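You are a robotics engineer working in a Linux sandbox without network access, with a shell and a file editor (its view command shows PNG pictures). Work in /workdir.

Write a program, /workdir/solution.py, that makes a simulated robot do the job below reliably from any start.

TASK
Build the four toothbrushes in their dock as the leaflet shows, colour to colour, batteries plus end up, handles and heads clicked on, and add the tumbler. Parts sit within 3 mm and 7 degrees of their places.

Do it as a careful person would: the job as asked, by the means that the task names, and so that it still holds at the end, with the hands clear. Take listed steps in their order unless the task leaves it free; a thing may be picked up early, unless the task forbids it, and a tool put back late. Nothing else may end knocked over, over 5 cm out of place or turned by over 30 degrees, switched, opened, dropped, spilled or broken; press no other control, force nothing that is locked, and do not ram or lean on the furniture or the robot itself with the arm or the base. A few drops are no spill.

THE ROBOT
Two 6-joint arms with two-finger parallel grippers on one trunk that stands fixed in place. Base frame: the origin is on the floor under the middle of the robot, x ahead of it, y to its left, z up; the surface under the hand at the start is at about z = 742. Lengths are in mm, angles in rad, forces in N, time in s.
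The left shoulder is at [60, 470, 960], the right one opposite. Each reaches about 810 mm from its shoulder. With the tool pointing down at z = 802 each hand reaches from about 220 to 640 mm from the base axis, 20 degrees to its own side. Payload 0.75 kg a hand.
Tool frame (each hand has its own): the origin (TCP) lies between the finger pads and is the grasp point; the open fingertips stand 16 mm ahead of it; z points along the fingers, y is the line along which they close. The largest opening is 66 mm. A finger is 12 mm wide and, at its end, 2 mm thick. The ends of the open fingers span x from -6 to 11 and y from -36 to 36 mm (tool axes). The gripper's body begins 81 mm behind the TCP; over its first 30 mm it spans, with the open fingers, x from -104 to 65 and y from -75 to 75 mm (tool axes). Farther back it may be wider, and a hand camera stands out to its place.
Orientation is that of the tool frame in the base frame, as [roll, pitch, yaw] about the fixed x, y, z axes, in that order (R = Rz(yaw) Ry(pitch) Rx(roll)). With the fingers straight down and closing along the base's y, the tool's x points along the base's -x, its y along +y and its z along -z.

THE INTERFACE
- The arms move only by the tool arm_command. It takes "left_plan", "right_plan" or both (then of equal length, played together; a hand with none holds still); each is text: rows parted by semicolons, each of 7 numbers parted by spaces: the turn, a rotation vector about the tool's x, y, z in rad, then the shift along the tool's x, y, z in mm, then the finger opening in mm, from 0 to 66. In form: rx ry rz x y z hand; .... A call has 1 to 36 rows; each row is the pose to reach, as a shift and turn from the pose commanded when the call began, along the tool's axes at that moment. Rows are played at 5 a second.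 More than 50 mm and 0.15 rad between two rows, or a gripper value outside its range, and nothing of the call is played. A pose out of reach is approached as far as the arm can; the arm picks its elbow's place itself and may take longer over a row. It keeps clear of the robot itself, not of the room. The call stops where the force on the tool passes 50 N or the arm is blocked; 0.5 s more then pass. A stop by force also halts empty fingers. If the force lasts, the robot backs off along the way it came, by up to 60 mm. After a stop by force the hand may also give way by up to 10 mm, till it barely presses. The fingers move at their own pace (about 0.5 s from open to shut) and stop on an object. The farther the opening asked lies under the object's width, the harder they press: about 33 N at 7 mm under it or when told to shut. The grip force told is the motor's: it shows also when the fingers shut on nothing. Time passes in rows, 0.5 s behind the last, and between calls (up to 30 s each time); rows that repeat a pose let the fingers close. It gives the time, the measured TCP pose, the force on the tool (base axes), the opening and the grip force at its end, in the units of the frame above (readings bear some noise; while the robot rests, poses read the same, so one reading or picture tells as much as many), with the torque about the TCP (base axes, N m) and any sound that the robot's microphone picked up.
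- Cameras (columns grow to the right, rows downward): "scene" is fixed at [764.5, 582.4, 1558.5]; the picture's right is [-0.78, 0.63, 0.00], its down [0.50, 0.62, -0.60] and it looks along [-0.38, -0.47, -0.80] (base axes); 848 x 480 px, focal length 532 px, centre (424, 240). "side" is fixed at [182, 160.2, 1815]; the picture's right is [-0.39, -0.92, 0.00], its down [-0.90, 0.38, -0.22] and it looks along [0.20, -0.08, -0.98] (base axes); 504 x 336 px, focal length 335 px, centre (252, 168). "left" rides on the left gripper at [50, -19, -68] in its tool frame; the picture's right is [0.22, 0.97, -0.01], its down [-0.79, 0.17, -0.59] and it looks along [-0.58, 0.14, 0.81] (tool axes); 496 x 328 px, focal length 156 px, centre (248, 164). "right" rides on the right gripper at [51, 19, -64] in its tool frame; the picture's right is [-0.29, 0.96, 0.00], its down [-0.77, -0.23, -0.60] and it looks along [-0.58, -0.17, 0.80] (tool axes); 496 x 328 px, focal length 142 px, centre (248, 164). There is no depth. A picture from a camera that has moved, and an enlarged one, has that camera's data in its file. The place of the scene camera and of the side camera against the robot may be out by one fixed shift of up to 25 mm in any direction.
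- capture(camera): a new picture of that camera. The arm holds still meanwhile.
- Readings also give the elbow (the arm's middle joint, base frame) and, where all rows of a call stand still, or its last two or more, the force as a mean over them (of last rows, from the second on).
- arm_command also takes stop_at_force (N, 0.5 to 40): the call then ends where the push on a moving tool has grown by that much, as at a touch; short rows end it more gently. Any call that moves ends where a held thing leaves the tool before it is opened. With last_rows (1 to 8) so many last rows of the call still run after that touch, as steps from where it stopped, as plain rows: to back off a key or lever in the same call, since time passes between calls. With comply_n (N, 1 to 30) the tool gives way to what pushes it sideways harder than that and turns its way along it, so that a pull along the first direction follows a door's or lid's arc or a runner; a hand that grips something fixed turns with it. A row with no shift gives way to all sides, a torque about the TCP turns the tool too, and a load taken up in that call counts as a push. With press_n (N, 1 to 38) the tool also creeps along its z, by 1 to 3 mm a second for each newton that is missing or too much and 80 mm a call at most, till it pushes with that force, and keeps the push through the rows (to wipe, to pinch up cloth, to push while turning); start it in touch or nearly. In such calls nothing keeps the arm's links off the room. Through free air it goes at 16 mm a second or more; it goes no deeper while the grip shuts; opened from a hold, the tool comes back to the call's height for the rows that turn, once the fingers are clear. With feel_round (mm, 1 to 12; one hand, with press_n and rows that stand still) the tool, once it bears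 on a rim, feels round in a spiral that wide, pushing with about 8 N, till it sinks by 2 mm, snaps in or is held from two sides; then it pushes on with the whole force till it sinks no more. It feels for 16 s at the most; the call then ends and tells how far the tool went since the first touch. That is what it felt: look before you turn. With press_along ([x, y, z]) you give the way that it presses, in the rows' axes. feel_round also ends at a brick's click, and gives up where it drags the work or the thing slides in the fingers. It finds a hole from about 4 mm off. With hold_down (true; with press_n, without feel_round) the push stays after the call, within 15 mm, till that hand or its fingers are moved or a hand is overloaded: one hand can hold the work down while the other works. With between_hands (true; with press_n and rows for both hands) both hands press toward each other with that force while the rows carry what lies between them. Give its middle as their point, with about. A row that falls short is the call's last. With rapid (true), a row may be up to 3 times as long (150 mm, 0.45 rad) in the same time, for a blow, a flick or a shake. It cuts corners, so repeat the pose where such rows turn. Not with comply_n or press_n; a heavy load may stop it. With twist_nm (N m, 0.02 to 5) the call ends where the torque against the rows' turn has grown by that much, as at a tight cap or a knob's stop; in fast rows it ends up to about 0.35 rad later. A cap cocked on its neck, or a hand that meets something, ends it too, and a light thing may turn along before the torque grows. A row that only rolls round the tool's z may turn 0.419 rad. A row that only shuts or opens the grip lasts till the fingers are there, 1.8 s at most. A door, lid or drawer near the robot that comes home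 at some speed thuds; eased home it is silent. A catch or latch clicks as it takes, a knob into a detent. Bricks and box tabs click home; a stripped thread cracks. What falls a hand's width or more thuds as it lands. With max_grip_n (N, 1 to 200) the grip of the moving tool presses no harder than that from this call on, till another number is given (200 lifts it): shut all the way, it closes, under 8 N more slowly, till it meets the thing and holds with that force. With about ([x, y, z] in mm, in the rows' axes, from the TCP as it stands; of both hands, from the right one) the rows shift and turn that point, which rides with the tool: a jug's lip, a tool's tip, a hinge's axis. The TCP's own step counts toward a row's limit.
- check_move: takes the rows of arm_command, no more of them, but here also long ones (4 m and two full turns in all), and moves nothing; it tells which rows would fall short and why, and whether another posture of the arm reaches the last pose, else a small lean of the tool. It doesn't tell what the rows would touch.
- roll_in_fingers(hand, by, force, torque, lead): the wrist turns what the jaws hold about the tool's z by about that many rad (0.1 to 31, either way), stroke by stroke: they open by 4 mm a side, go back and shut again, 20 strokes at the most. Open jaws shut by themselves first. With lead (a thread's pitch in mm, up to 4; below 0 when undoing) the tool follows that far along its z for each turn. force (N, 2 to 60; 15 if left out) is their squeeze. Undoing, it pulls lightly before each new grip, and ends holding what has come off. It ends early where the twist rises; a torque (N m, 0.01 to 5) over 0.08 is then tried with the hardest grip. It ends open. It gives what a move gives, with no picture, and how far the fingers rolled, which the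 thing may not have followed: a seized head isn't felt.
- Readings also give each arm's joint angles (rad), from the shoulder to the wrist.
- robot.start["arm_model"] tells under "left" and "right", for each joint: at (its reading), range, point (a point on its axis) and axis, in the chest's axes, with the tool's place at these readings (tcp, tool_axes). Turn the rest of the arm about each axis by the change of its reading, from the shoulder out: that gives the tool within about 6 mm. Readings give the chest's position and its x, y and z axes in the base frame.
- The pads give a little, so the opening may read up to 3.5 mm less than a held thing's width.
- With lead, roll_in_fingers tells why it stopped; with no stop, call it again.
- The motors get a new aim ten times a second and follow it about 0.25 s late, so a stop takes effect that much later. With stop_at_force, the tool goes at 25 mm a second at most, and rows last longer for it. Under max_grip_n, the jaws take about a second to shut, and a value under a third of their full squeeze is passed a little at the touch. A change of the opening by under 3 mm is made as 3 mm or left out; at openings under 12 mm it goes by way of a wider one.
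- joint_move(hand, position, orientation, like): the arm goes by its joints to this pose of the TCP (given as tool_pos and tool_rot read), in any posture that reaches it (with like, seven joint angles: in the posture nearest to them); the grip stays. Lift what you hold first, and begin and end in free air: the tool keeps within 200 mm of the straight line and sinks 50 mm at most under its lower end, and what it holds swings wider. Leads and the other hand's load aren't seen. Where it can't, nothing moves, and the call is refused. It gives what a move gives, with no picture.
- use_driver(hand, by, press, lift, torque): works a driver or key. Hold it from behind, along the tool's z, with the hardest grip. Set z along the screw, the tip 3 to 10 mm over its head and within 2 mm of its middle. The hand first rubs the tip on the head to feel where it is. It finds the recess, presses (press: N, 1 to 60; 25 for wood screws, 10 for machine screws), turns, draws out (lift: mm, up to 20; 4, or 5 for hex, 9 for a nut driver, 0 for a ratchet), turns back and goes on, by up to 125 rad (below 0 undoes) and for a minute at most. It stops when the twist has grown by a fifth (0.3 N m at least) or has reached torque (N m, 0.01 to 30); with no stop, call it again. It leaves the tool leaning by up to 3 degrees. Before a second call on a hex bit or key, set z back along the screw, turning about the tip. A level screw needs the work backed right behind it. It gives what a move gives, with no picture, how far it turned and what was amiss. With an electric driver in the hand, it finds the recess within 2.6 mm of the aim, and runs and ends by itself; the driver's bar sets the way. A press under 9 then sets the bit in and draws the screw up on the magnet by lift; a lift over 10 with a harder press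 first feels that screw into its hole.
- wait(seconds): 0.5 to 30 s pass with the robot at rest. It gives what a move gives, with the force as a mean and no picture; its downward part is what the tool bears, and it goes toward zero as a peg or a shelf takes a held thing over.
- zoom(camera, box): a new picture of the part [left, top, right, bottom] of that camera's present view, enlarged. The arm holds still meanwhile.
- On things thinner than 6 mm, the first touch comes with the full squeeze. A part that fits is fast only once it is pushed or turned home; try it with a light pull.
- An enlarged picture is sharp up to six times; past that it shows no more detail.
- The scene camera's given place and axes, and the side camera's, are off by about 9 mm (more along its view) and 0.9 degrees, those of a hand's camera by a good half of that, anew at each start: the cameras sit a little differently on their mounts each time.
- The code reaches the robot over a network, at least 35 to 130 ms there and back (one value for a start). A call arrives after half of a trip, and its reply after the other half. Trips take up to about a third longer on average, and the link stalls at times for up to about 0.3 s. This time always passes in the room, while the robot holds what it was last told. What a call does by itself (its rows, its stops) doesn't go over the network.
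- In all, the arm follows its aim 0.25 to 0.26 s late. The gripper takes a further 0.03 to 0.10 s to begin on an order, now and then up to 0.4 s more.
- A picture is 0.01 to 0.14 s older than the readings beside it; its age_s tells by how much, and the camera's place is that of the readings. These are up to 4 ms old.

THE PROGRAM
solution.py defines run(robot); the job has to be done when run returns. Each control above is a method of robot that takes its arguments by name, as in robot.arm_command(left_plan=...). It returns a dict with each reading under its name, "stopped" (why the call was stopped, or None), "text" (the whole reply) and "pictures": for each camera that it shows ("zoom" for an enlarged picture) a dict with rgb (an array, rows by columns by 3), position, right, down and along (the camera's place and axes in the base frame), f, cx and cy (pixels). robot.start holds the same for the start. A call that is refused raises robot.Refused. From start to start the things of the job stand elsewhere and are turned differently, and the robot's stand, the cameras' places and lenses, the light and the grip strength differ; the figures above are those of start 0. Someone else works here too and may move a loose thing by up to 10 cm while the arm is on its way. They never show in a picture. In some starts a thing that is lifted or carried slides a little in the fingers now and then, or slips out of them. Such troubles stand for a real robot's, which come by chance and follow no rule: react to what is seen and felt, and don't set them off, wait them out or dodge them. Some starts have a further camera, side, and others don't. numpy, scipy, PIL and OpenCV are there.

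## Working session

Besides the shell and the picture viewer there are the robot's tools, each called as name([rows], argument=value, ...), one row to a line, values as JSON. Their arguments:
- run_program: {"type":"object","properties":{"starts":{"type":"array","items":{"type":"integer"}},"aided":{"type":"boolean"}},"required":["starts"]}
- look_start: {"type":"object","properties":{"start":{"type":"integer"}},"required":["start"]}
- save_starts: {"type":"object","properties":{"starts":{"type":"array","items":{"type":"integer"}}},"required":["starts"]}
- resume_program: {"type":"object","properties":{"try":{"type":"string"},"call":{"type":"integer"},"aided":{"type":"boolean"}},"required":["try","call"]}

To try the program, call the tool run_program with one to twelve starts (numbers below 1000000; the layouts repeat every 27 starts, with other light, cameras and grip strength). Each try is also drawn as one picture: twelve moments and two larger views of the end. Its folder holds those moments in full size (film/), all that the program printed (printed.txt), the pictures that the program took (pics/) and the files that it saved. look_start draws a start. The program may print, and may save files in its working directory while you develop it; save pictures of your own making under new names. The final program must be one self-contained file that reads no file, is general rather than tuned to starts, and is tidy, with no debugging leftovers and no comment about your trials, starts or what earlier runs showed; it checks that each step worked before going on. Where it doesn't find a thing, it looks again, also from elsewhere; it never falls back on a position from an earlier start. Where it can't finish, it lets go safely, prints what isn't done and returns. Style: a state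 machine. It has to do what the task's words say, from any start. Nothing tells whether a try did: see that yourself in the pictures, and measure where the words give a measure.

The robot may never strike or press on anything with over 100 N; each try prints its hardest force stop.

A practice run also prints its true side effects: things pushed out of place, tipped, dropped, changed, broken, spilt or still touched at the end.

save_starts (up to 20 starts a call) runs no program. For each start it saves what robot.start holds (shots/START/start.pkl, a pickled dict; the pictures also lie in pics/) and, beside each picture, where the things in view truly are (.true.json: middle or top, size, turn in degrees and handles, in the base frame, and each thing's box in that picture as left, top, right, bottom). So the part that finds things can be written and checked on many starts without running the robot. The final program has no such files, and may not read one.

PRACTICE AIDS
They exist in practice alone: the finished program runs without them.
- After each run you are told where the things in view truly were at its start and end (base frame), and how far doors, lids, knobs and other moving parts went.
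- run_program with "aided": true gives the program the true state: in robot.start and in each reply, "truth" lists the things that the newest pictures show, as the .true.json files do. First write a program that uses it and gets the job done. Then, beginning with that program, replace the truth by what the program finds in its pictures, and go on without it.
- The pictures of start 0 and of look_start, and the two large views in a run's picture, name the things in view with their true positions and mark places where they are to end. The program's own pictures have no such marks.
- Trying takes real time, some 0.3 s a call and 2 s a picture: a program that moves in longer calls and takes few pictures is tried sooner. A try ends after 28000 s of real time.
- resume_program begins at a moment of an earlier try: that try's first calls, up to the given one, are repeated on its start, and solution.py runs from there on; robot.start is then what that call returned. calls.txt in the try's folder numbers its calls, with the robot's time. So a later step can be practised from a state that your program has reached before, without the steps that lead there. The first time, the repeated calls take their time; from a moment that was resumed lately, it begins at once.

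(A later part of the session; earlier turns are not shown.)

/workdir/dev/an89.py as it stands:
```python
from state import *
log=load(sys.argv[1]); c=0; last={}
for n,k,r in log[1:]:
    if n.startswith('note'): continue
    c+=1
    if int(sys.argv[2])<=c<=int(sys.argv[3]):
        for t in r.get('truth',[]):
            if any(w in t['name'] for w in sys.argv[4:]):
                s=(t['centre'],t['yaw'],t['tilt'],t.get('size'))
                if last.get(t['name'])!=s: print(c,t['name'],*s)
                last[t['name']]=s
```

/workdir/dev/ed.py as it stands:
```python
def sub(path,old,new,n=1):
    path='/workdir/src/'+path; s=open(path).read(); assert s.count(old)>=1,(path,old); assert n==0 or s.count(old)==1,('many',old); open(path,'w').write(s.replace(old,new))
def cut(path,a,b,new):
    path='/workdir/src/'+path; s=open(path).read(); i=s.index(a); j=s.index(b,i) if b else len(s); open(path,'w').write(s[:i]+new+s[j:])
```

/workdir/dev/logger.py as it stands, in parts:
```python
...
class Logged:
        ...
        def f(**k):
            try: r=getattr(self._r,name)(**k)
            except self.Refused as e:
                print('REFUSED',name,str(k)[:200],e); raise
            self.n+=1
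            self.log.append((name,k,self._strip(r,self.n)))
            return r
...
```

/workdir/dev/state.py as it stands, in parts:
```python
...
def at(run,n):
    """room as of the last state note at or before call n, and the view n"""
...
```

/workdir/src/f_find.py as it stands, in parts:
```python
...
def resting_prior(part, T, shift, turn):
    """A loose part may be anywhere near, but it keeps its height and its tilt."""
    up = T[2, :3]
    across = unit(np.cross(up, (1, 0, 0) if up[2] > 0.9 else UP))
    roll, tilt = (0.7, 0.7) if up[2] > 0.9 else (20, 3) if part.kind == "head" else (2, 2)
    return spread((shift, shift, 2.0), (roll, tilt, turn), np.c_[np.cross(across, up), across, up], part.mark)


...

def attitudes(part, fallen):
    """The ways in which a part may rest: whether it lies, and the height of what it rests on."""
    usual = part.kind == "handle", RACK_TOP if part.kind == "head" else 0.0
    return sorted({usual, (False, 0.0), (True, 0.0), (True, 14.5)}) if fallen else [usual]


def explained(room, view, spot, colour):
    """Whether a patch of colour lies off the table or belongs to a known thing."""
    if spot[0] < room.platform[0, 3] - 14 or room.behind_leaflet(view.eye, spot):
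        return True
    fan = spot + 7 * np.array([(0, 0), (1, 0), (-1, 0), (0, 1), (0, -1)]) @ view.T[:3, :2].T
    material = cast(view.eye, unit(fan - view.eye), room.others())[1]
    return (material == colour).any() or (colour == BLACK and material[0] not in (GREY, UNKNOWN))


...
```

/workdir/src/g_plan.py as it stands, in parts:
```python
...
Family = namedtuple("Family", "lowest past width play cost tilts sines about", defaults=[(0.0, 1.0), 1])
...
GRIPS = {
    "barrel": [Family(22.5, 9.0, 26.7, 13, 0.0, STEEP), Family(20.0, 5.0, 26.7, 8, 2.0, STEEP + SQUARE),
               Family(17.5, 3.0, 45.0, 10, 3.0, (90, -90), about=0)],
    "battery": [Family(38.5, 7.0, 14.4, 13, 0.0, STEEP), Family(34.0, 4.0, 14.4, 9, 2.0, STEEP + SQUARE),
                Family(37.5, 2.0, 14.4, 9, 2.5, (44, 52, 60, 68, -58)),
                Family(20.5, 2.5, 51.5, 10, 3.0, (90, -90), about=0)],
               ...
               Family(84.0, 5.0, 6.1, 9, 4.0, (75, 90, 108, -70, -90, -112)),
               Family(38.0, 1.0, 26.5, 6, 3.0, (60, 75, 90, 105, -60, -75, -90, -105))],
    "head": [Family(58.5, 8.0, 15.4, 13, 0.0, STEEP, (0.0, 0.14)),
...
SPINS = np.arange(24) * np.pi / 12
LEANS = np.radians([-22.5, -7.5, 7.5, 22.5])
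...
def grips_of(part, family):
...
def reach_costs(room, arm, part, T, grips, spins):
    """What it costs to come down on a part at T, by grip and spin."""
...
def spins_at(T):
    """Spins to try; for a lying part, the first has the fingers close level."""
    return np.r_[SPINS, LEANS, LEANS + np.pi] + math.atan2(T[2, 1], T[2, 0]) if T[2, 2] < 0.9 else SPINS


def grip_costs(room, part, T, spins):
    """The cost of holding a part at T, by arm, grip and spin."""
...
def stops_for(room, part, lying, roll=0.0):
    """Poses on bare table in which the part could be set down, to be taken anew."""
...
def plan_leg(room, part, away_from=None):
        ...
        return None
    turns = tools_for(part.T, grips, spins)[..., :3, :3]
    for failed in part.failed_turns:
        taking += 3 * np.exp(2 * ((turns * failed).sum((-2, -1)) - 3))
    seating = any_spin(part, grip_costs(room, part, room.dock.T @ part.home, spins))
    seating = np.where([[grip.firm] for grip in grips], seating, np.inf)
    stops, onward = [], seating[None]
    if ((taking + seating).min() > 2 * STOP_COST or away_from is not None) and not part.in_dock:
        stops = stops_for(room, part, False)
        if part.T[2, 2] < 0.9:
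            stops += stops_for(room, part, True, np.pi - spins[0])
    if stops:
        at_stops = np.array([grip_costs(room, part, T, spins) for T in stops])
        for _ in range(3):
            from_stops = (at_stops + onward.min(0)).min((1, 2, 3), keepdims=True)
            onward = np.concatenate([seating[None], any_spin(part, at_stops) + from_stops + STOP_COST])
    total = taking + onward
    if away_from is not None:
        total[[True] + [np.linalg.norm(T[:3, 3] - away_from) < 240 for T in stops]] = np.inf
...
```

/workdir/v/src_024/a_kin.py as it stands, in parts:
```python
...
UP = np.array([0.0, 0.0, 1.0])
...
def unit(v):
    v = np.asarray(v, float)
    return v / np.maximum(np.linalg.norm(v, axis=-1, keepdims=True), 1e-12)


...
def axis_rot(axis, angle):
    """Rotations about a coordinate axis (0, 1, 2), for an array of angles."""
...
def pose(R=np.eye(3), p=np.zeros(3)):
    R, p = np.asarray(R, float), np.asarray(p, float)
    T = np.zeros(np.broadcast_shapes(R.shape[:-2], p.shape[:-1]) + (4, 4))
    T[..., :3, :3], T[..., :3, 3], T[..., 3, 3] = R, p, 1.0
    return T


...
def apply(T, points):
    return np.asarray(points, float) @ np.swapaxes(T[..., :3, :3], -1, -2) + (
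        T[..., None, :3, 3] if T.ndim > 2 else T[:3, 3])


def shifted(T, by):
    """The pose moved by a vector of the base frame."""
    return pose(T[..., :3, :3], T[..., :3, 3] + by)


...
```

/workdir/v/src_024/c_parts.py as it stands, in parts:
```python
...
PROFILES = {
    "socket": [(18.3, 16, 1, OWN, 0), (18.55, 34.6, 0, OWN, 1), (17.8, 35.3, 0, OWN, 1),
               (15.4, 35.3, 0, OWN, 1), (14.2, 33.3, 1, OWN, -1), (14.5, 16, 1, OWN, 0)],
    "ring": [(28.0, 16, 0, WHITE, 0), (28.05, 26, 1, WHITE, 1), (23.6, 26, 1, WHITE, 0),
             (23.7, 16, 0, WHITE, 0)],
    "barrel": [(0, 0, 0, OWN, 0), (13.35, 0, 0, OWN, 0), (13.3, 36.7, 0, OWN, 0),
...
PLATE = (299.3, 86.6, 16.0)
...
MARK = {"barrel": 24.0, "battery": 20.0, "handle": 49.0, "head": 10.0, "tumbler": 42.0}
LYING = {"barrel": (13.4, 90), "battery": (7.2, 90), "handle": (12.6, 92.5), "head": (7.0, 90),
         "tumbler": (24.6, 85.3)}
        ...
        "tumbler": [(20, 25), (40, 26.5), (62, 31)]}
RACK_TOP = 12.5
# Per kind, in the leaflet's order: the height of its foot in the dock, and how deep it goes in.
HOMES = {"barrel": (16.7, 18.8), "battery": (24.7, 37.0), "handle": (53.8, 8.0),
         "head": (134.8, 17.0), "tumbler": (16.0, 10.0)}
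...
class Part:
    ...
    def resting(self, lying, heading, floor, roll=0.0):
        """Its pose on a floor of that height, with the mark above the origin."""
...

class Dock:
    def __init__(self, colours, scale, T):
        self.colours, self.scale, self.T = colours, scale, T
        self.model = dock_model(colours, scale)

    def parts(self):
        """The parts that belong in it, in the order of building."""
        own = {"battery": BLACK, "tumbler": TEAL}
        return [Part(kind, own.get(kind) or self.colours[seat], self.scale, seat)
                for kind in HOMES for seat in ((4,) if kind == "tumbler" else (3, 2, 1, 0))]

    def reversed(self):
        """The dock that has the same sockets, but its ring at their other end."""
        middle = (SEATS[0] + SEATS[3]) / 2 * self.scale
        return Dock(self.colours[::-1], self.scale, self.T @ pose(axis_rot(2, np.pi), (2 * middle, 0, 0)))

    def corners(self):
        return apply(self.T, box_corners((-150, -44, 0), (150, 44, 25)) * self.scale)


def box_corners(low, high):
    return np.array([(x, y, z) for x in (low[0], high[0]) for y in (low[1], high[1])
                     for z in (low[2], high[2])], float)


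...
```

View /workdir/v/a.png

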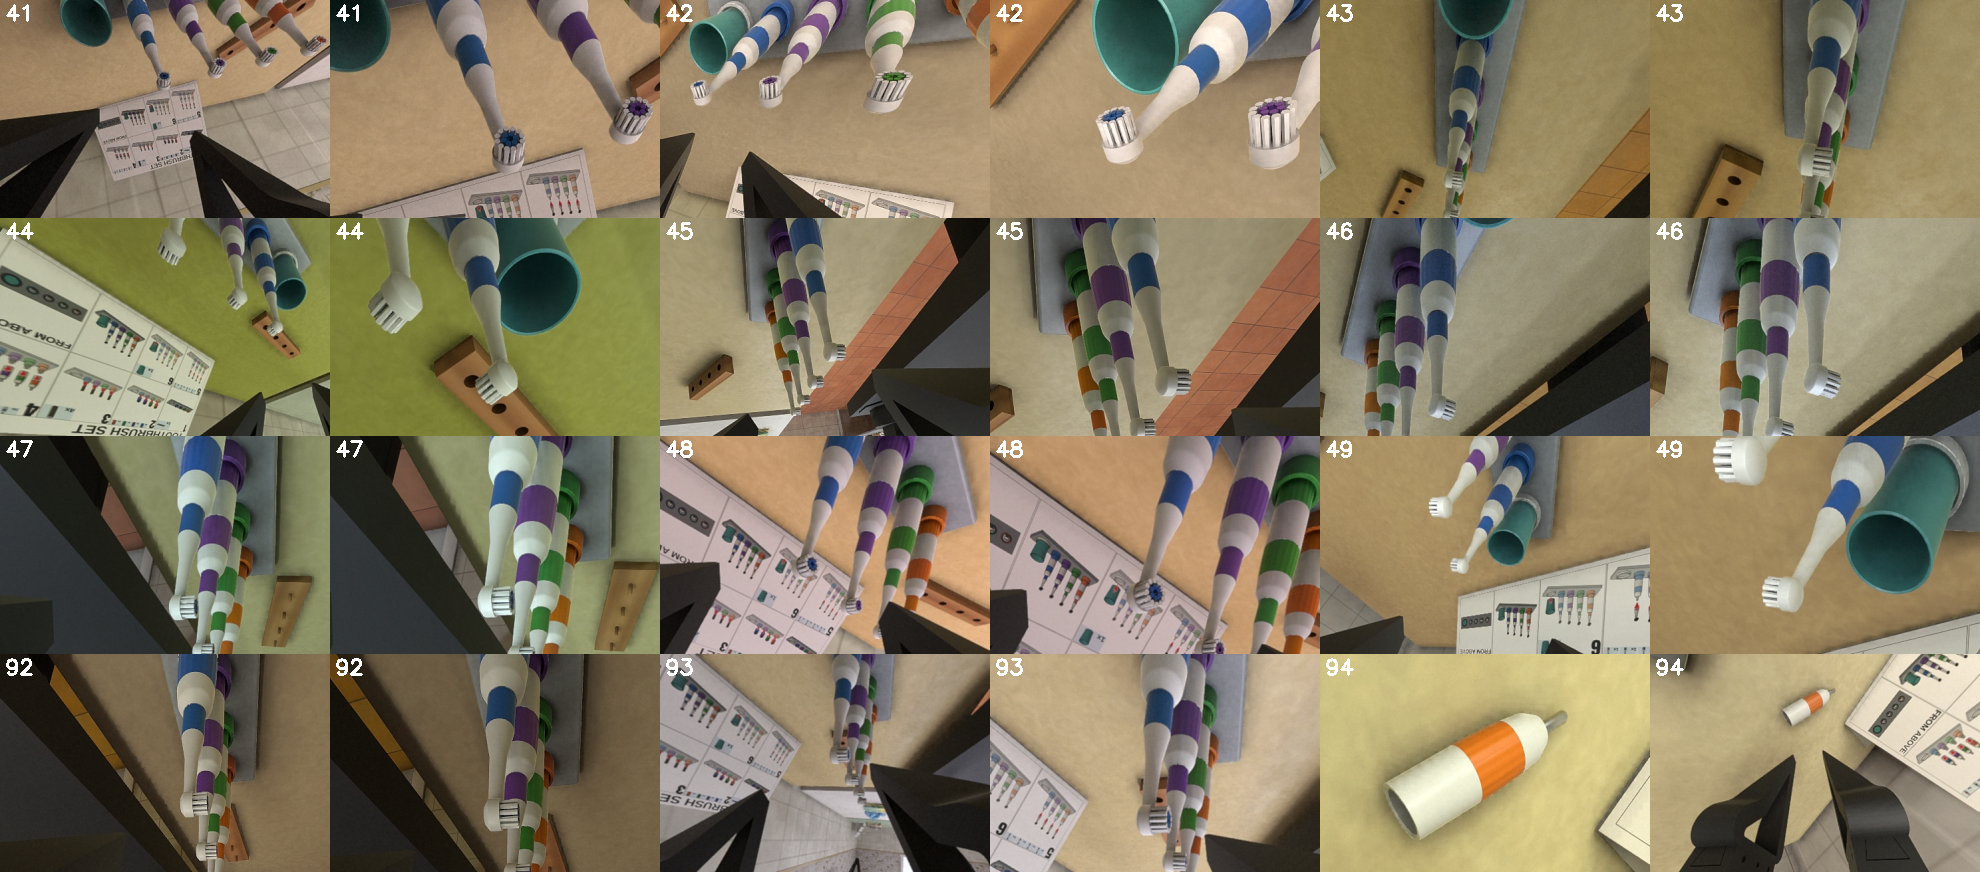

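run_program(starts=[94,44,45], aided=true)

```text
start 94: the program ran to its end; ended at 1406 s after 903 calls; force stops 0; side effects: none; picture: runs/035_start94/film.png
truly, at the start (base frame, mm): toothbrush dock middle [460.0, 63.0, 755.0], turned -83.0 degrees; orange battery barrel middle [338.0, 291.0, 760.0], turned -152.0 degrees; battery middle [379.0, 264.0, 763.0], turned 2.0 degrees; green battery barrel middle [544.0, 548.0, 760.0], turned 117.0 degrees; battery middle [380.0, 424.0, 763.0], turned 67.0 degrees; purple battery barrel middle [420.0, 512.0, 760.0], turned 145.0 degrees; battery middle [555.0, 201.0, 763.0], turned 170.0 degrees; blue battery barrel middle [657.0, 434.0, 760.0], turned 6.0 degrees; battery middle [304.0, 405.0, 763.0], turned 86.0 degrees; rinsing tumbler middle [607.0, 150.0, 776.0], turned -114.0 degrees; orange motor handle middle [641.0, -13.0, 749.0], turned -15.0 degrees; orange brush head middle [415.0, -216.0, 787.0], turned -104.0 degrees; green motor handle middle [598.0, -232.0, 749.0], turned 39.0 degrees; green brush head middle [454.0, -190.0, 787.0], turned -112.0 degrees; purple motor handle middle [548.0, -432.0, 749.0], turned -103.0 degrees; purple brush head middle [386.0, -303.0, 787.0], turned -109.0 degrees
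truly, at the end (base frame, mm): toothbrush dock middle [459.0, 63.0, 755.0], turned -84.0 degrees; orange battery barrel middle [447.0, 176.0, 776.0], turned 168.0 degrees; battery middle [465.0, 16.0, 788.0], turned 53.0 degrees; green battery barrel middle [453.0, 122.0, 776.0], turned 33.0 degrees; battery middle [446.0, 177.0, 788.0], turned 51.0 degrees; purple battery barrel middle [459.0, 69.0, 776.0], turned 17.0 degrees; battery middle [459.0, 70.0, 787.0], turned 152.0 degrees; blue battery barrel middle [465.0, 16.0, 776.0], turned 54.0 degrees; battery middle [453.0, 122.0, 787.0], turned 168.0 degrees; rinsing tumbler middle [472.0, -46.0, 792.0], turned -133.0 degrees; orange motor handle middle [641.0, -13.0, 749.0], turned -15.0 degrees; orange brush head middle [415.0, -216.0, 787.0], turned -104.0 degrees; green motor handle middle [453.0, 122.0, 840.0], turned -139.0 degrees; green brush head middle [451.0, 122.0, 907.0], turned -80.0 degrees; purple motor handle middle [459.0, 69.0, 840.0], turned -162.0 degrees; purple brush head middle [457.0, 69.0, 908.0], turned -83.0 degrees
Setback: the blue barrel is no longer where it was
Setback: the blue barrel is not seen where it was
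Setback: no hand can bring the orange handle to its place
Setback: no hand can bring the orange handle to its place
Setback: no hand can bring the orange handle to its place
Setback: no hand can bring the orange handle to its place
Setback: no hand can bring the orange handle to its place
Setback: the right arm cannot reach there
Setback: the blue head cannot be brought there as it is held
Setback: the green head is not seen where it was
Setback: no hand can bring the orange handle to its place
Setback: no hand can bring the orange handle to its place
Not done: orange handle, orange head

start 44: the program ran to its end; ended at 2286 s after 1650 calls; force stops 0; side effects: none; picture: runs/035_start44/film.png
truly, at the start (base frame, mm): toothbrush dock middle [353.0, -70.0, 750.0], turned 98.0 degrees; orange battery barrel middle [482.0, 56.0, 756.0], turned 22.0 degrees; battery middle [529.0, 120.0, 759.0], turned -62.0 degrees; green battery barrel middle [543.0, 228.0, 756.0], turned -173.0 degrees; battery middle [331.0, 313.0, 759.0], turned 9.0 degrees; purple battery barrel middle [308.0, 142.0, 756.0], turned -71.0 degrees; battery middle [532.0, -151.0, 759.0], turned 115.0 degrees; blue battery barrel middle [324.0, 362.0, 756.0], turned 65.0 degrees; battery middle [463.0, -60.0, 759.0], turned -68.0 degrees; rinsing tumbler middle [536.0, 329.0, 772.0], turned -140.0 degrees; orange motor handle middle [547.0, 9.0, 745.0], turned -156.0 degrees; orange brush head middle [230.0, -482.0, 782.0], turned -94.0 degrees; green motor handle middle [536.0, -357.0, 745.0], turned 164.0 degrees; green brush head middle [236.0, -390.0, 782.0], turned -94.0 degrees; purple motor handle middle [476.0, -211.0, 745.0], turned -163.0 degrees; purple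 brush head middle [233.0, -436.0, 782.0], turned -94.0 degrees
truly, at the end (base frame, mm): 
Setback: the left arm stopped: stopped in row 22 (left hand): the held thing left the tool; the commanded pose is now the measured one
Setback: the blue barrel is not to be found
Setback: the orange barrel is no longer where it was
Setback: the orange barrel is not seen where it was
Setback: the blue barrel is not to be found
Setback: the right arm stopped: stopped in row 5 (right hand): the held thing left the tool; the commanded pose is now the measured one
Setback: the blue barrel is not seen where it was
Setback: the blue barrel is not to be found
Not done: blue barrel, battery, blue handle, blue head

start 45: the program ran to its end; ended at 1209 s after 833 calls; force stops 0; side effects: none; picture: runs/035_start45/film.png
truly, at the start (base frame, mm): toothbrush dock middle [400.0, -54.0, 749.0], turned -103.0 degrees; orange battery barrel middle [510.0, 3.0, 754.0], turned 151.0 degrees; battery middle [620.0, 151.0, 757.0], turned -91.0 degrees; green battery barrel middle [612.0, 392.0, 754.0], turned -131.0 degrees; battery middle [497.0, 268.0, 757.0], turned 13.0 degrees; purple battery barrel middle [662.0, 193.0, 754.0], turned -82.0 degrees; battery middle [347.0, 358.0, 757.0], turned -173.0 degrees; blue battery barrel middle [474.0, 393.0, 754.0], turned -146.0 degrees; battery middle [495.0, -57.0, 757.0], turned -6.0 degrees; rinsing tumbler middle [484.0, -117.0, 769.0], turned 51.0 degrees; orange motor handle middle [428.0, -529.0, 745.0], turned -23.0 degrees; orange brush head middle [294.0, -410.0, 779.0], turned -139.0 degrees; green motor handle middle [444.0, -403.0, 745.0], turned -160.0 degrees; green brush head middle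 [328.0, -377.0, 779.0], turned -129.0 degrees; purple motor handle middle [572.0, 56.0, 745.0], turned 174.0 degrees; purple brush head middle [314.0, -339.0, 779.0], turned -88.0 degrees
truly, at the end (base frame, mm): toothbrush dock middle [400.0, -54.0, 749.0], turned -103.0 degrees; orange battery barrel middle [423.0, 46.0, 769.0], turned 176.0 degrees; battery middle [402.0, -49.0, 779.0], turned -115.0 degrees; green battery barrel middle [413.0, -1.0, 769.0], turned -164.0 degrees; battery middle [413.0, -1.0, 779.0], turned -31.0 degrees; purple battery barrel middle [401.0, -49.0, 769.0], turned -132.0 degrees; battery middle [422.0, 47.0, 779.0], turned 67.0 degrees; blue battery barrel middle [391.0, -97.0, 769.0], turned 87.0 degrees; battery middle [391.0, -97.0, 779.0], turned -30.0 degrees; rinsing tumbler middle [378.0, -152.0, 784.0], turned 65.0 degrees; orange motor handle middle [423.0, 46.0, 827.0], turned 177.0 degrees; orange brush head middle [421.0, 47.0, 889.0], turned -102.0 degrees; green motor handle middle [413.0, -1.0, 827.0], turned 179.0 degrees; green brush head middle [411.0, 0.0, 889.0], turned -104.0 degrees; purple motor handle middle [401.0, -49.0, 827.0], turned 138.0 degrees; purple brush head middle [400.0, -49.0, 889.0], turned -104.0 degrees
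Setback: the green barrel is no longer where it was
Setback: the green barrel is not seen where it was
All four toothbrushes and the tumbler are in the dock.
```

```bash
cd /workdir/dev && grep -n "blue barrel" ../runs/035_start44/trace.txt | cut -c1-150 | head -30; python an89.py 035_start44 100 1650 "blue battery barrel" | cut -c1-80; grep -n "STATE take orange handle" ../runs/035_start94/trace.txt | head -2; grep -h "plan orange handle" ../runs/01[57]_start13/trace.txt ../runs/017_start40/trace.txt
```

```text
56:[72]   close blue barrel 1.00 129 1.00 [ 0.08  0.27 -0.05] 1.44
214:[143] STATE locate blue barrel
215:[146]   close blue barrel 0.99 129 0.99 [-0.89 -0.55 -0.51] 0.20
217:[148] STATE take blue barrel
218:[148] plan blue barrel end 0 side 0 grip (0, 12) lateral 0.00 cost 1.22 0.66 direct 1.22
219:[151]   close blue barrel 0.97 125 0.97 [0.45 0.56 0.04] -1.76
223:[156] STATE seat blue barrel
226:[157] STATE recover blue barrel
227:[159] STATE choose blue barrel
228:[159] STATE search blue barrel
230:[164]   close blue barrel 0.64 52 0.61 [0.15 0.48 0.01] -117.53
231:[165]   close blue barrel 0.52 64 0.52 [21.81 39.01 -4.55] -117.42
232:[166]   close blue barrel 0.45 54 0.44 [ 0.23  0.47 -1.  ] 0.94
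234:[169]   close blue barrel 0.63 52 0.60 [0.02 0.47 0.14] -117.81
235:[170]   close blue barrel 0.49 60 0.49 [ 0.23  0.74 -0.84] -126.24
236:[171]   close blue barrel 0.46 55 0.46 [ 0.12  0.26 -0.48] -5.34
238:[174]   close blue barrel 0.45 62 0.45 [ 0.2   0.43 -0.68] -2.69
240:[189]   close blue barrel 0.49 37 0.33 [ 0.29 -0.02 -0.56] -6.69
241:[190]   close blue barrel 0.54 44 0.43 [-0.44 -0.6   0.  ] -0.95
243:[192]   close blue barrel 0.44 32 0.26 [-0.91 -0.22  0.29] -10.15
244:[193]   close blue barrel 0.47 37 0.32 [ 1.04 -0.44  0.36] -8.43
245:[194]   close blue barrel 0.46 59 0.46 [-2.15  0.38  0.27] 1.95
247:[196]   close blue barrel 0.49 39 0.35 [-0.33  0.86  0.03] 175.25
248:[197]   close blue barrel 0.43 34 0.27 [ 1.31 -0.06  0.35] 176.17
249:[198]   close blue barrel 0.53 69 0.53 [-0.88 -0.1   0.44] -7.67
251:[263]   close blue barrel 0.37 50 0.33 [ 0.3   0.17 -0.18] -4.67
252:[264]   close blue barrel 0.44 38 0.31 [ 0.21  0.05 -0.5 ] -68.88
253:[265]   close blue barrel 0.42 58 0.42 [-18.87  34.    -1.25] -59.93
255:[266]   close blue barrel 0.39 53 0.38 [ 0.33 -0.01 -0.01] 0.68
256:[267]   close blue barrel 0.43 37 0.29 [-0.45  0.01 -0.44] -58.95
100 blue battery barrel [324.0, 362.0, 756.0] 65.0 0 [28.0, 28.0, 48.0]
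154 blue battery barrel [324.0, 361.0, 756.0] 65.0 0 [28.0, 28.0, 48.0]
155 blue battery barrel [323.0, 360.0, 804.0] 65.0 0 [28.0, 28.0, 48.0]
157 blue battery barrel [440.0, 35.0, 756.0] -72.0 177 [28.0, 28.0, 48.0]
416:[560] STATE take orange handle
423:[563] STATE take orange handle
[771] plan orange handle end lying side 1 grip (2, 140) lateral -0.26 cost 17.95 8.86 direct inf
[791] plan orange handle end 0 side 0 grip (0, 76) lateral 0.00 cost 1.78 0.86 direct 1.78
[500] plan orange handle end lying side 1 grip (2, 140) lateral -0.26 cost 17.42 8.28 direct inf
[521] plan orange handle end 0 side 0 grip (0, 76) lateral -0.00 cost 1.81 0.89 direct 1.81
[492] plan orange handle end lying side 1 grip (2, 140) lateral -0.26 cost 16.28 7.21 direct inf
[512] plan orange handle end 0 side 0 grip (0, 76) lateral -0.00 cost 1.87 0.95 direct 1.87
```

```bash
cd /workdir/dev && cat > an96.py <<'EOF'
from state import *
import copy
for run,n in (('035_start94',560),('017_start40',492)):
    room,_=at(run,n+1); part=room.part; spins=spins_at(part.T)
    names=[(i,t) for i,f in enumerate(GRIPS[part.kind]) for t in f.tilts]
    def best(room,tag):
        c=grip_costs(room,part,part.T,spins); idx=np.argsort(c.ravel())[:5]
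        print(tag,np.isfinite(c).sum(),[(int(s),names[k],int(j),round(float(c[s,k,j]),1)) for s,k,j in zip(*np.unravel_index(idx,c.shape)) if np.isfinite(c[s,k,j])])
    print(run,part,part.T[:3,3],part.T[:3,2],room.table)
    best(room,'all')
    r=copy.copy(room); r.leaflet=None; best(r,'no leaflet')
    r=copy.copy(room); r.parts=[part]; best(r,'no parts')
    r=copy.copy(room); r.to_clutter=room.to_clutter*0+3000; best(r,'no clutter')
    r.parts=[part]; r.leaflet=None; best(r,'nothing')
    r.dock=copy.copy(room.dock); r.dock.T=shifted(room.dock.T,(0,2000,0)); best(r,'no dock')
EOF
python an96.py
```

```text
035_start94 orange handle [627.37 -48.99 750.82] [ 0.45  0.89 -0.04] 736.3268417753771
all 0 []
no leaflet 0 []
no parts 0 []
no clutter 0 []
nothing 0 []
no dock 0 []
017_start40 orange handle [625.03 -54.3  752.5 ] [ 0.46  0.89 -0.04] 737.6570560095306
all 1 [(1, (2, 140), 11, 7.2)]
no leaflet 1 [(1, (2, 140), 11, 7.2)]
no parts 1 [(1, (2, 140), 11, 7.2)]
no clutter 1 [(1, (2, 140), 11, 7.2)]
nothing 1 [(1, (2, 140), 11, 7.2)]
no dock 1 [(1, (2, 140), 11, 7.2)]
```

```bash
cd /workdir/dev && cat > an97.py <<'EOF'
import os; os.environ['OMP_NUM_THREADS']=os.environ['OPENBLAS_NUM_THREADS']='1'
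from state import *
import copy
from multiprocessing import Pool
room,_=at('035_start94',561); part=room.part; T0=part.T
room.to_clutter=room.to_clutter*0+3000; room.parts=[part]; room.leaflet=None; room.dock.T=shifted(room.dock.T,(0,2000,0)); arm=room.arms[1]
extra=[Family(lo,past,27.0,7,0,tuple(range(20,170,10))) for lo,past in ((4,1.0),(16,1.0),(38,1.0),(56,1.0),(16,4.5),(4,4.5))]
def ok(T,f): 
    room.finds=[T[:2,3]]
    return np.isfinite(reach_costs(room,arm,part,T,grips_of(part,f),spins_at(T))).sum(1)
def one(a):
    r,h=a; T=part.resting(True,np.radians(38+h),room.table); T=shifted(T,arm.kin.shoulder*(1,1,0)+r*np.array([np.cos(.66),np.sin(.66),0]))
    return sum(ok(T,f).sum() for f in GRIPS['handle']),[ok(T,f) for f in extra]
if __name__=='__main__':
    for f in extra: print(f[:2],ok(T0,f))
    A=[(r,h) for r in (680,710,740,770) for h in range(0,360,15)]
    with Pool(2) as p: R=p.map(one,A)
    pickle.dump((A,R),open('/tmp/cover.pkl','wb'))
    print(np.array([r[0] for r in R]).reshape(4,-1)); print(np.array([np.sum(r[1]) for r in R]).reshape(4,-1))
    E=np.array([r[1] for r in R if r[0]<3]); print(len(E)); print((E>0).sum(0))
EOF
time python an97.py
```

```text
(4, 1.0) [0 0 0 0 0 0 0 0 0 0 0 3 3 0 0]
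(16, 1.0) [0 0 0 0 0 0 0 0 0 0 0 2 1 0 0]
(38, 1.0) [0 0 0 0 0 0 0 0 0 0 0 0 0 0 0]
(56, 1.0) [0 0 0 0 0 0 0 0 0 0 0 0 0 0 0]
(16, 4.5) [0 0 0 0 0 0 0 0 0 0 0 0 0 0 0]
(4, 4.5) [0 0 0 0 0 0 0 0 0 0 0 1 2 0 0]
[[28 37 39 24 12 12 10 17 22 39 60 63 59 64 61 41 23 17 10 12 11 23 39 36]
 [17 19 13  2  0  0  0  1  5  6 13 21 19 22 16  7  6  2  0  0  0  2 11 21]
 [ 5  3  1  0  0  0  0  0  0  0  0  0  0  0  0  0  0  0  0  0  0  0  1  3]
 [ 0  0  0  0  0  0  0  0  0  0  0  0  0  0  0  0  0  0  0  0  0  0  0  0]]
[[123 115 109  95  65  41  22  26  33  46  42  39  49  42  44  45  35  26  23  37  61  91 108 114]
 [ 86  72  58  40  16   3   0   1   4   9  12  11  17  10  12  10   4   1   0   1  13  37  56  72]
 [ 38  27  16   7   0   0   0   0   0   0   1   1   0   1   1   0   0   0   0   0   0   6  17  28]
 [  3   1   0   0   0   0   0   0   0   0   0   0   0   0   0   0   0   0   0   0   0   0   0   1]]
55
[[ 0  0  0  0  0  0  0  6  5  5  8  8 11  0  0]
 [ 0  0  0  0  0  0  0  0  0  4  4  8  6  0  0]
 [ 0  0  0  0  0  0  0  0  0  2  4  2  2  0  0]
 [ 0  0  0  4  0  0  0  0  0  0  0  0  0  0  0]
 [ 0  0  0  0  0  0  0  0  0  0  2  2  4  0  0]
 [ 0  0  0  0  0  0  0  0  2  2  3  4  4  0  0]]
real	0m3.405s
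user	0m5.985s
sys	0m0.100s
```

```bash
cd /workdir && cp -r src v/src_034 && grep -n "lying\|LYING\|2, 2\] *[<>]\|up\[2\]" src/*.py | grep -v "# DEV" | cut -c1-170
```

```text
src/c_parts.py:75:LYING = {"barrel": (13.4, 90), "battery": (7.2, 90), "handle": (12.6, 92.5), "head": (7.0, 90),
src/c_parts.py:126:    def resting(self, lying, heading, floor, roll=0.0):
src/c_parts.py:128:        if not lying:
src/c_parts.py:130:        height, tilt = LYING[self.kind]
src/f_find.py:243:    across = unit(np.cross(up, (1, 0, 0) if up[2] > 0.9 else UP))
src/f_find.py:244:    roll, tilt = (0.7, 0.7) if up[2] > 0.9 else (20, 3) if part.kind == "head" else (2, 2)
src/f_find.py:251:    lowest = T[2, 3] if T[2, 2] > 0.9 else mark[2] - LYING[part.kind][0] * part.scale
src/f_find.py:262:def recognise(room, view, pixel, part, lying, floor):
src/f_find.py:265:    for heading in np.linspace(0, 2 * np.pi, 36 if lying else 12 if part.kind == "head" else 1, False):
src/f_find.py:266:        for roll in (0, 1.57, 3.14, 4.71) if lying and part.kind == "head" else (0,):
src/f_find.py:267:            T = part.resting(lying, heading, room.table + floor * part.scale, roll)
src/f_find.py:294:    if T[2, 2] < 0.9 and not known:
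src/f_find.py:384:            if T[2, 2] > 0.9 and T[2, 3] > room.table + 6:
src/g_plan.py:61:    usable = np.flatnonzero((np.abs(tools[:, 2, 1]) < 0.8) & (tools[:, 2, 2] < -0.2))
src/g_plan.py:81:    """Spins to try; for a lying part, the first has the fingers close level."""
src/g_plan.py:82:    return np.r_[SPINS, LEANS, LEANS + np.pi] + math.atan2(T[2, 1], T[2, 0]) if T[2, 2] < 0.9 else SPINS
src/g_plan.py:98:def stops_for(room, part, lying, roll=0.0):
src/g_plan.py:105:    headings = SPINS[::3] if lying or part.kind == "head" else (0.0,)
src/g_plan.py:107:    while free.max() > (60 if lying else 25 + part.bulk[:, 3].max()) and len(stops) < 8 + 6 * len(headings):
src/g_plan.py:110:        stops += [shifted(part.resting(lying, heading, 0.0, roll), spot) for heading in headings]
src/g_plan.py:137:        if part.T[2, 2] < 0.9:
src/g_plan.py:174:    costs = np.array([reach_costs(room, arm, part, T, grips, SPINS)[0] + (T[2, 2] < 0.9)
src/h_skill.py:104:    if T[2, 2] < 0.9 or foot[2] < room.table + 6:
src/h_skill.py:247:    return np.hypot(*offset[:2, 3]) < 6 and offset[2, 3] < arm.held.depth - 2 and offset[2, 2] > 0.98
```

```bash
cd /workdir/dev && cat > p_att.py <<'EOF'
from ed import *
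sub('c_parts.py','''RACK_TOP = 12.5
''','''RACK_TOP = 12.5
UPRIGHT, ON_SIDE, UPSIDE_DOWN = range(3)
''')
cut('c_parts.py','    def resting(self, lying','class Dock:','''    def resting(self, attitude, heading, floor, roll=0.0):
        """Its pose on a floor of that height, with the mark above the origin."""
        mark, top = MARK[self.kind], max(row[1] for row in PROFILES[self.kind])
        height, tilt = ((mark, 0), LYING[self.kind], (top - mark, 180))[attitude]
        R = axis_rot(2, heading) @ axis_rot(1, math.radians(tilt)) @ axis_rot(2, roll)
        return pose(R, UP * (floor + height * self.scale) - R @ self.mark)


''')
sub('c_parts.py','''def box_corners(low, high):''','''def attitude_of(T):
    return UPRIGHT if T[2, 2] > 0.9 else ON_SIDE if T[2, 2] > -0.9 else UPSIDE_DOWN


def box_corners(low, high):''')
sub('f_find.py','''    up = T[2, :3]
    across = unit(np.cross(up, (1, 0, 0) if up[2] > 0.9 else UP))
    roll, tilt = (0.7, 0.7) if up[2] > 0.9 else''','''    up, standing = T[2, :3], attitude_of(T) != ON_SIDE
    across = unit(np.cross(up, (1, 0, 0) if standing else UP))
    roll, tilt = (0.7, 0.7) if standing else''')
sub('f_find.py','''    lowest = T[2, 3] if T[2, 2] > 0.9 else mark[2] - LYING[part.kind][0] * part.scale
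    return shifted(T, (eye - mark) * max(room.table - lowest, 0.0) / (eye - mark)[2])''','''    lowest = apply(part.resting(attitude_of(T), 0.0, room.table), part.mark)[2]
    return shifted(T, (eye - mark) * max(lowest - mark[2], 0.0) / (eye - mark)[2])''')
sub('f_find.py','''part, lying, floor):
    """How surely a patch in a view is this part, and the pose that it would have."""
    guesses = []
''','''part, attitude, floor):
    """How surely a patch in a view is this part, and the pose that it would have."""
    guesses, lying = [], attitude == ON_SIDE
''')
sub('f_find.py','part.resting(lying, heading','part.resting(attitude, heading')
sub('f_find.py','if T[2, 2] < 0.9 and not known','if attitude_of(T) == ON_SIDE and not known')
sub('f_find.py','if T[2, 2] > 0.9 and T[2, 3]','if attitude_of(T) == UPRIGHT and T[2, 3]')
cut('f_find.py','def attitudes(part','def explained','''def attitudes(part, fallen):
    """The ways in which a part may rest, each with the height of what it rests on."""
    if not fallen:
        return [(ON_SIDE if part.kind == "handle" else UPRIGHT, RACK_TOP if part.kind == "head" else 0.0)]
    ways = (UPRIGHT, ON_SIDE) if part.kind in ("handle", "head") else (UPRIGHT, ON_SIDE, UPSIDE_DOWN)
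    return [(way, floor) for way in ways for floor in (0.0, (RACK_TOP + PLATE[2]) / 2)]


''')
sub('g_plan.py','''    return np.r_[SPINS, LEANS, LEANS + np.pi] + math.atan2(T[2, 1], T[2, 0]) if T[2, 2] < 0.9 else SPINS
''','''    if attitude_of(T) != ON_SIDE:
        return SPINS
    return np.r_[SPINS, LEANS, LEANS + np.pi] + math.atan2(T[2, 1], T[2, 0])
''')
sub('g_plan.py','def stops_for(room, part, lying, roll=0.0):','def stops_for(room, part, attitude, roll=0.0):')
sub('g_plan.py','''    headings = SPINS[::3] if lying or part.kind == "head" else (0.0,)
    stops = []
    while free.max() > (60 if lying else 25 + part.bulk[:, 3].max()) and len(stops) < 8 + 6 * len(headings):''','''    headings = SPINS[::3] if attitude == ON_SIDE or part.kind == "head" else (0.0,)
    stops, needed = [], 60 if attitude == ON_SIDE else 25 + part.bulk[:, 3].max()
    while free.max() > needed and len(stops) < 8 + 6 * len(headings):''')
sub('g_plan.py','part.resting(lying, heading','part.resting(attitude, heading')
sub('g_plan.py','stops_for(room, part, False)','stops_for(room, part, UPRIGHT)',0)
sub('g_plan.py','stops_for(room, part, True','stops_for(room, part, ON_SIDE',0)
sub('g_plan.py','if part.T[2, 2] < 0.9:','if attitude_of(part.T) != UPRIGHT:')
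sub('g_plan.py','+ (T[2, 2] < 0.9)','+ (attitude_of(T) == ON_SIDE)')
sub('h_skill.py','if T[2, 2] < 0.9 or','if attitude_of(T) != UPRIGHT or')
sub('g_plan.py','''(60, 75, 90, 105, -60, -75, -90, -105))],''','''(60, 75, 90, 105, -60, -75, -90, -105)),
               Family(4.0, 1.5, 27.0, 7, 5.0, (90, 105, 120, 132, 140))],''')
EOF
python p_att.py; cat build.py | head -60; ls inj* 2>/dev/null
```

```text
"""build.py [extra files...]: dev build (keeps trace lines, adds logger). build.py final: clean build."""
import sys,glob,re
final=sys.argv[1:]==['final']
out=''
for f in sorted(glob.glob('/workdir/src/*.py')):
    for l in open(f):
        if l.rstrip().endswith('# DEV') and (final or l.startswith('from ')): continue
        out+=l
if not final:
    out+=open('/workdir/dev/logger.py').read()+open('/workdir/dev/hooks.py').read()
    for f in sys.argv[1:]: out+=open('/workdir/dev/'+f).read()
open('/workdir/solution.py','w').write(out)
compile(out,'solution.py','exec')
inject.py
```

```bash
cd /workdir && ls && ls dev | head -200 | tr '\n' ' ' && wc -l src/*.py && cat dev/p_att.py
```

```text
dev
pics
runs
shots
solution.py
src
start0
tr.py
v
an1.py an10.py an11.py an12.py an13.py an14.py an15.py an16.py an17.py an18.py an19.py an2.py an20.py an21.py an22.py an23.py an24.py an25.py an26.py an27.py an28.py an29.py an3.py an30.py an31.py an32.py an33.py an34.py an4.py an40.py an41.py an42.py an43.py an44.py an45.py an46.py an5.py an50.py an51.py an52.py an53.py an54.py an55.py an56.py an57.py an58.py an59.py an6.py an60.py an61.py an62.py an63.py an64.py an65.py an66.py an67.py an68.py an7.py an70.py an71.py an72.py an73.py an74.py an75.py an76.py an77.py an78.py an79.py an8.py an80.py an81.py an82.py an83.py an84.py an85.py an86.py an87.py an88.py an89.py an9.py an90.py an91.py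 an92.py an93.py an94.py an95.py an96.py an97.py arity.py ba.py build.py common.py ed.py ends.py exp1.py exp2.py exp3.py exp4.py exp5.py exp6.py exp_base.py hooks.py inject.py kin.pkl logger.py o.npy p.py p1.py p2.py p3.py p4.py p50.py p51.py p52.py p60.py p61.py p62.py p63.py p64.py p65.py p66.py p_att.py p_fix1.py p_fix2.py p_fix3.py p_fix4.py p_fix5.py p_gentle.py p_rack.py p_shut.py p_tidy.py p_tidy2.py pic2call.py plot.py show.py show2.py show3.py state.py summ.py tr.py tx.py unused.py    168 src/a_kin.py
   356 src/b_vision.py
   167 src/c_parts.py
   189 src/d_arm.py
   332 src/e_room.py
   453 src/f_find.py
   182 src/g_plan.py
   259 src/h_skill.py
   248 src/i_job.py
  2354 total
from ed import *
sub('c_parts.py','''RACK_TOP = 12.5
''','''RACK_TOP = 12.5
UPRIGHT, ON_SIDE, UPSIDE_DOWN = range(3)
''')
cut('c_parts.py','    def resting(self, lying','class Dock:','''    def resting(self, attitude, heading, floor, roll=0.0):
        """Its pose on a floor of that height, with the mark above the origin."""
        mark, top = MARK[self.kind], max(row[1] for row in PROFILES[self.kind])
        height, tilt = ((mark, 0), LYING[self.kind], (top - mark, 180))[attitude]
        R = axis_rot(2, heading) @ axis_rot(1, math.radians(tilt)) @ axis_rot(2, roll)
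        return pose(R, UP * (floor + height * self.scale) - R @ self.mark)


''')
sub('c_parts.py','''def box_corners(low, high):''','''def attitude_of(T):
    return UPRIGHT if T[2, 2] > 0.9 else ON_SIDE if T[2, 2] > -0.9 else UPSIDE_DOWN


def box_corners(low, high):''')
sub('f_find.py','''    up = T[2, :3]
    across = unit(np.cross(up, (1, 0, 0) if up[2] > 0.9 else UP))
    roll, tilt = (0.7, 0.7) if up[2] > 0.9 else''','''    up, standing = T[2, :3], attitude_of(T) != ON_SIDE
    across = unit(np.cross(up, (1, 0, 0) if standing else UP))
    roll, tilt = (0.7, 0.7) if standing else''')
sub('f_find.py','''    lowest = T[2, 3] if T[2, 2] > 0.9 else mark[2] - LYING[part.kind][0] * part.scale
    return shifted(T, (eye - mark) * max(room.table - lowest, 0.0) / (eye - mark)[2])''','''    lowest = apply(part.resting(attitude_of(T), 0.0, room.table), part.mark)[2]
    return shifted(T, (eye - mark) * max(lowest - mark[2], 0.0) / (eye - mark)[2])''')
sub('f_find.py','''part, lying, floor):
    """How surely a patch in a view is this part, and the pose that it would have."""
    guesses = []
''','''part, attitude, floor):
    """How surely a patch in a view is this part, and the pose that it would have."""
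    guesses, lying = [], attitude == ON_SIDE
''')
sub('f_find.py','part.resting(lying, heading','part.resting(attitude, heading')
sub('f_find.py','if T[2, 2] < 0.9 and not known','if attitude_of(T) == ON_SIDE and not known')
sub('f_find.py','if T[2, 2] > 0.9 and T[2, 3]','if attitude_of(T) == UPRIGHT and T[2, 3]')
cut('f_find.py','def attitudes(part','def explained','''def attitudes(part, fallen):
    """The ways in which a part may rest, each with the height of what it rests on."""
    if not fallen:
        return [(ON_SIDE if part.kind == "handle" else UPRIGHT, RACK_TOP if part.kind == "head" else 0.0)]
    ways = (UPRIGHT, ON_SIDE) if part.kind in ("handle", "head") else (UPRIGHT, ON_SIDE, UPSIDE_DOWN)
    return [(way, floor) for way in ways for floor in (0.0, (RACK_TOP + PLATE[2]) / 2)]


''')
sub('g_plan.py','''    return np.r_[SPINS, LEANS, LEANS + np.pi] + math.atan2(T[2, 1], T[2, 0]) if T[2, 2] < 0.9 else SPINS
''','''    if attitude_of(T) != ON_SIDE:
        return SPINS
    return np.r_[SPINS, LEANS, LEANS + np.pi] + math.atan2(T[2, 1], T[2, 0])
''')
sub('g_plan.py','def stops_for(room, part, lying, roll=0.0):','def stops_for(room, part, attitude, roll=0.0):')
sub('g_plan.py','''    headings = SPINS[::3] if lying or part.kind == "head" else (0.0,)
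    stops = []
    while free.max() > (60 if lying else 25 + part.bulk[:, 3].max()) and len(stops) < 8 + 6 * len(headings):''','''    headings = SPINS[::3] if attitude == ON_SIDE or part.kind == "head" else (0.0,)
    stops, needed = [], 60 if attitude == ON_SIDE else 25 + part.bulk[:, 3].max()
    while free.max() > needed and len(stops) < 8 + 6 * len(headings):''')
sub('g_plan.py','part.resting(lying, heading','part.resting(attitude, heading')
sub('g_plan.py','stops_for(room, part, False)','stops_for(room, part, UPRIGHT)',0)
sub('g_plan.py','stops_for(room, part, True','stops_for(room, part, ON_SIDE',0)
sub('g_plan.py','if part.T[2, 2] < 0.9:','if attitude_of(part.T) != UPRIGHT:')
sub('g_plan.py','+ (T[2, 2] < 0.9)','+ (attitude_of(T) == ON_SIDE)')
sub('h_skill.py','if T[2, 2] < 0.9 or','if attitude_of(T) != UPRIGHT or')
sub('g_plan.py','''(60, 75, 90, 105, -60, -75, -90, -105))],''','''(60, 75, 90, 105, -60, -75, -90, -105)),
               Family(4.0, 1.5, 27.0, 7, 5.0, (90, 105, 120, 132, 140))],''')
```

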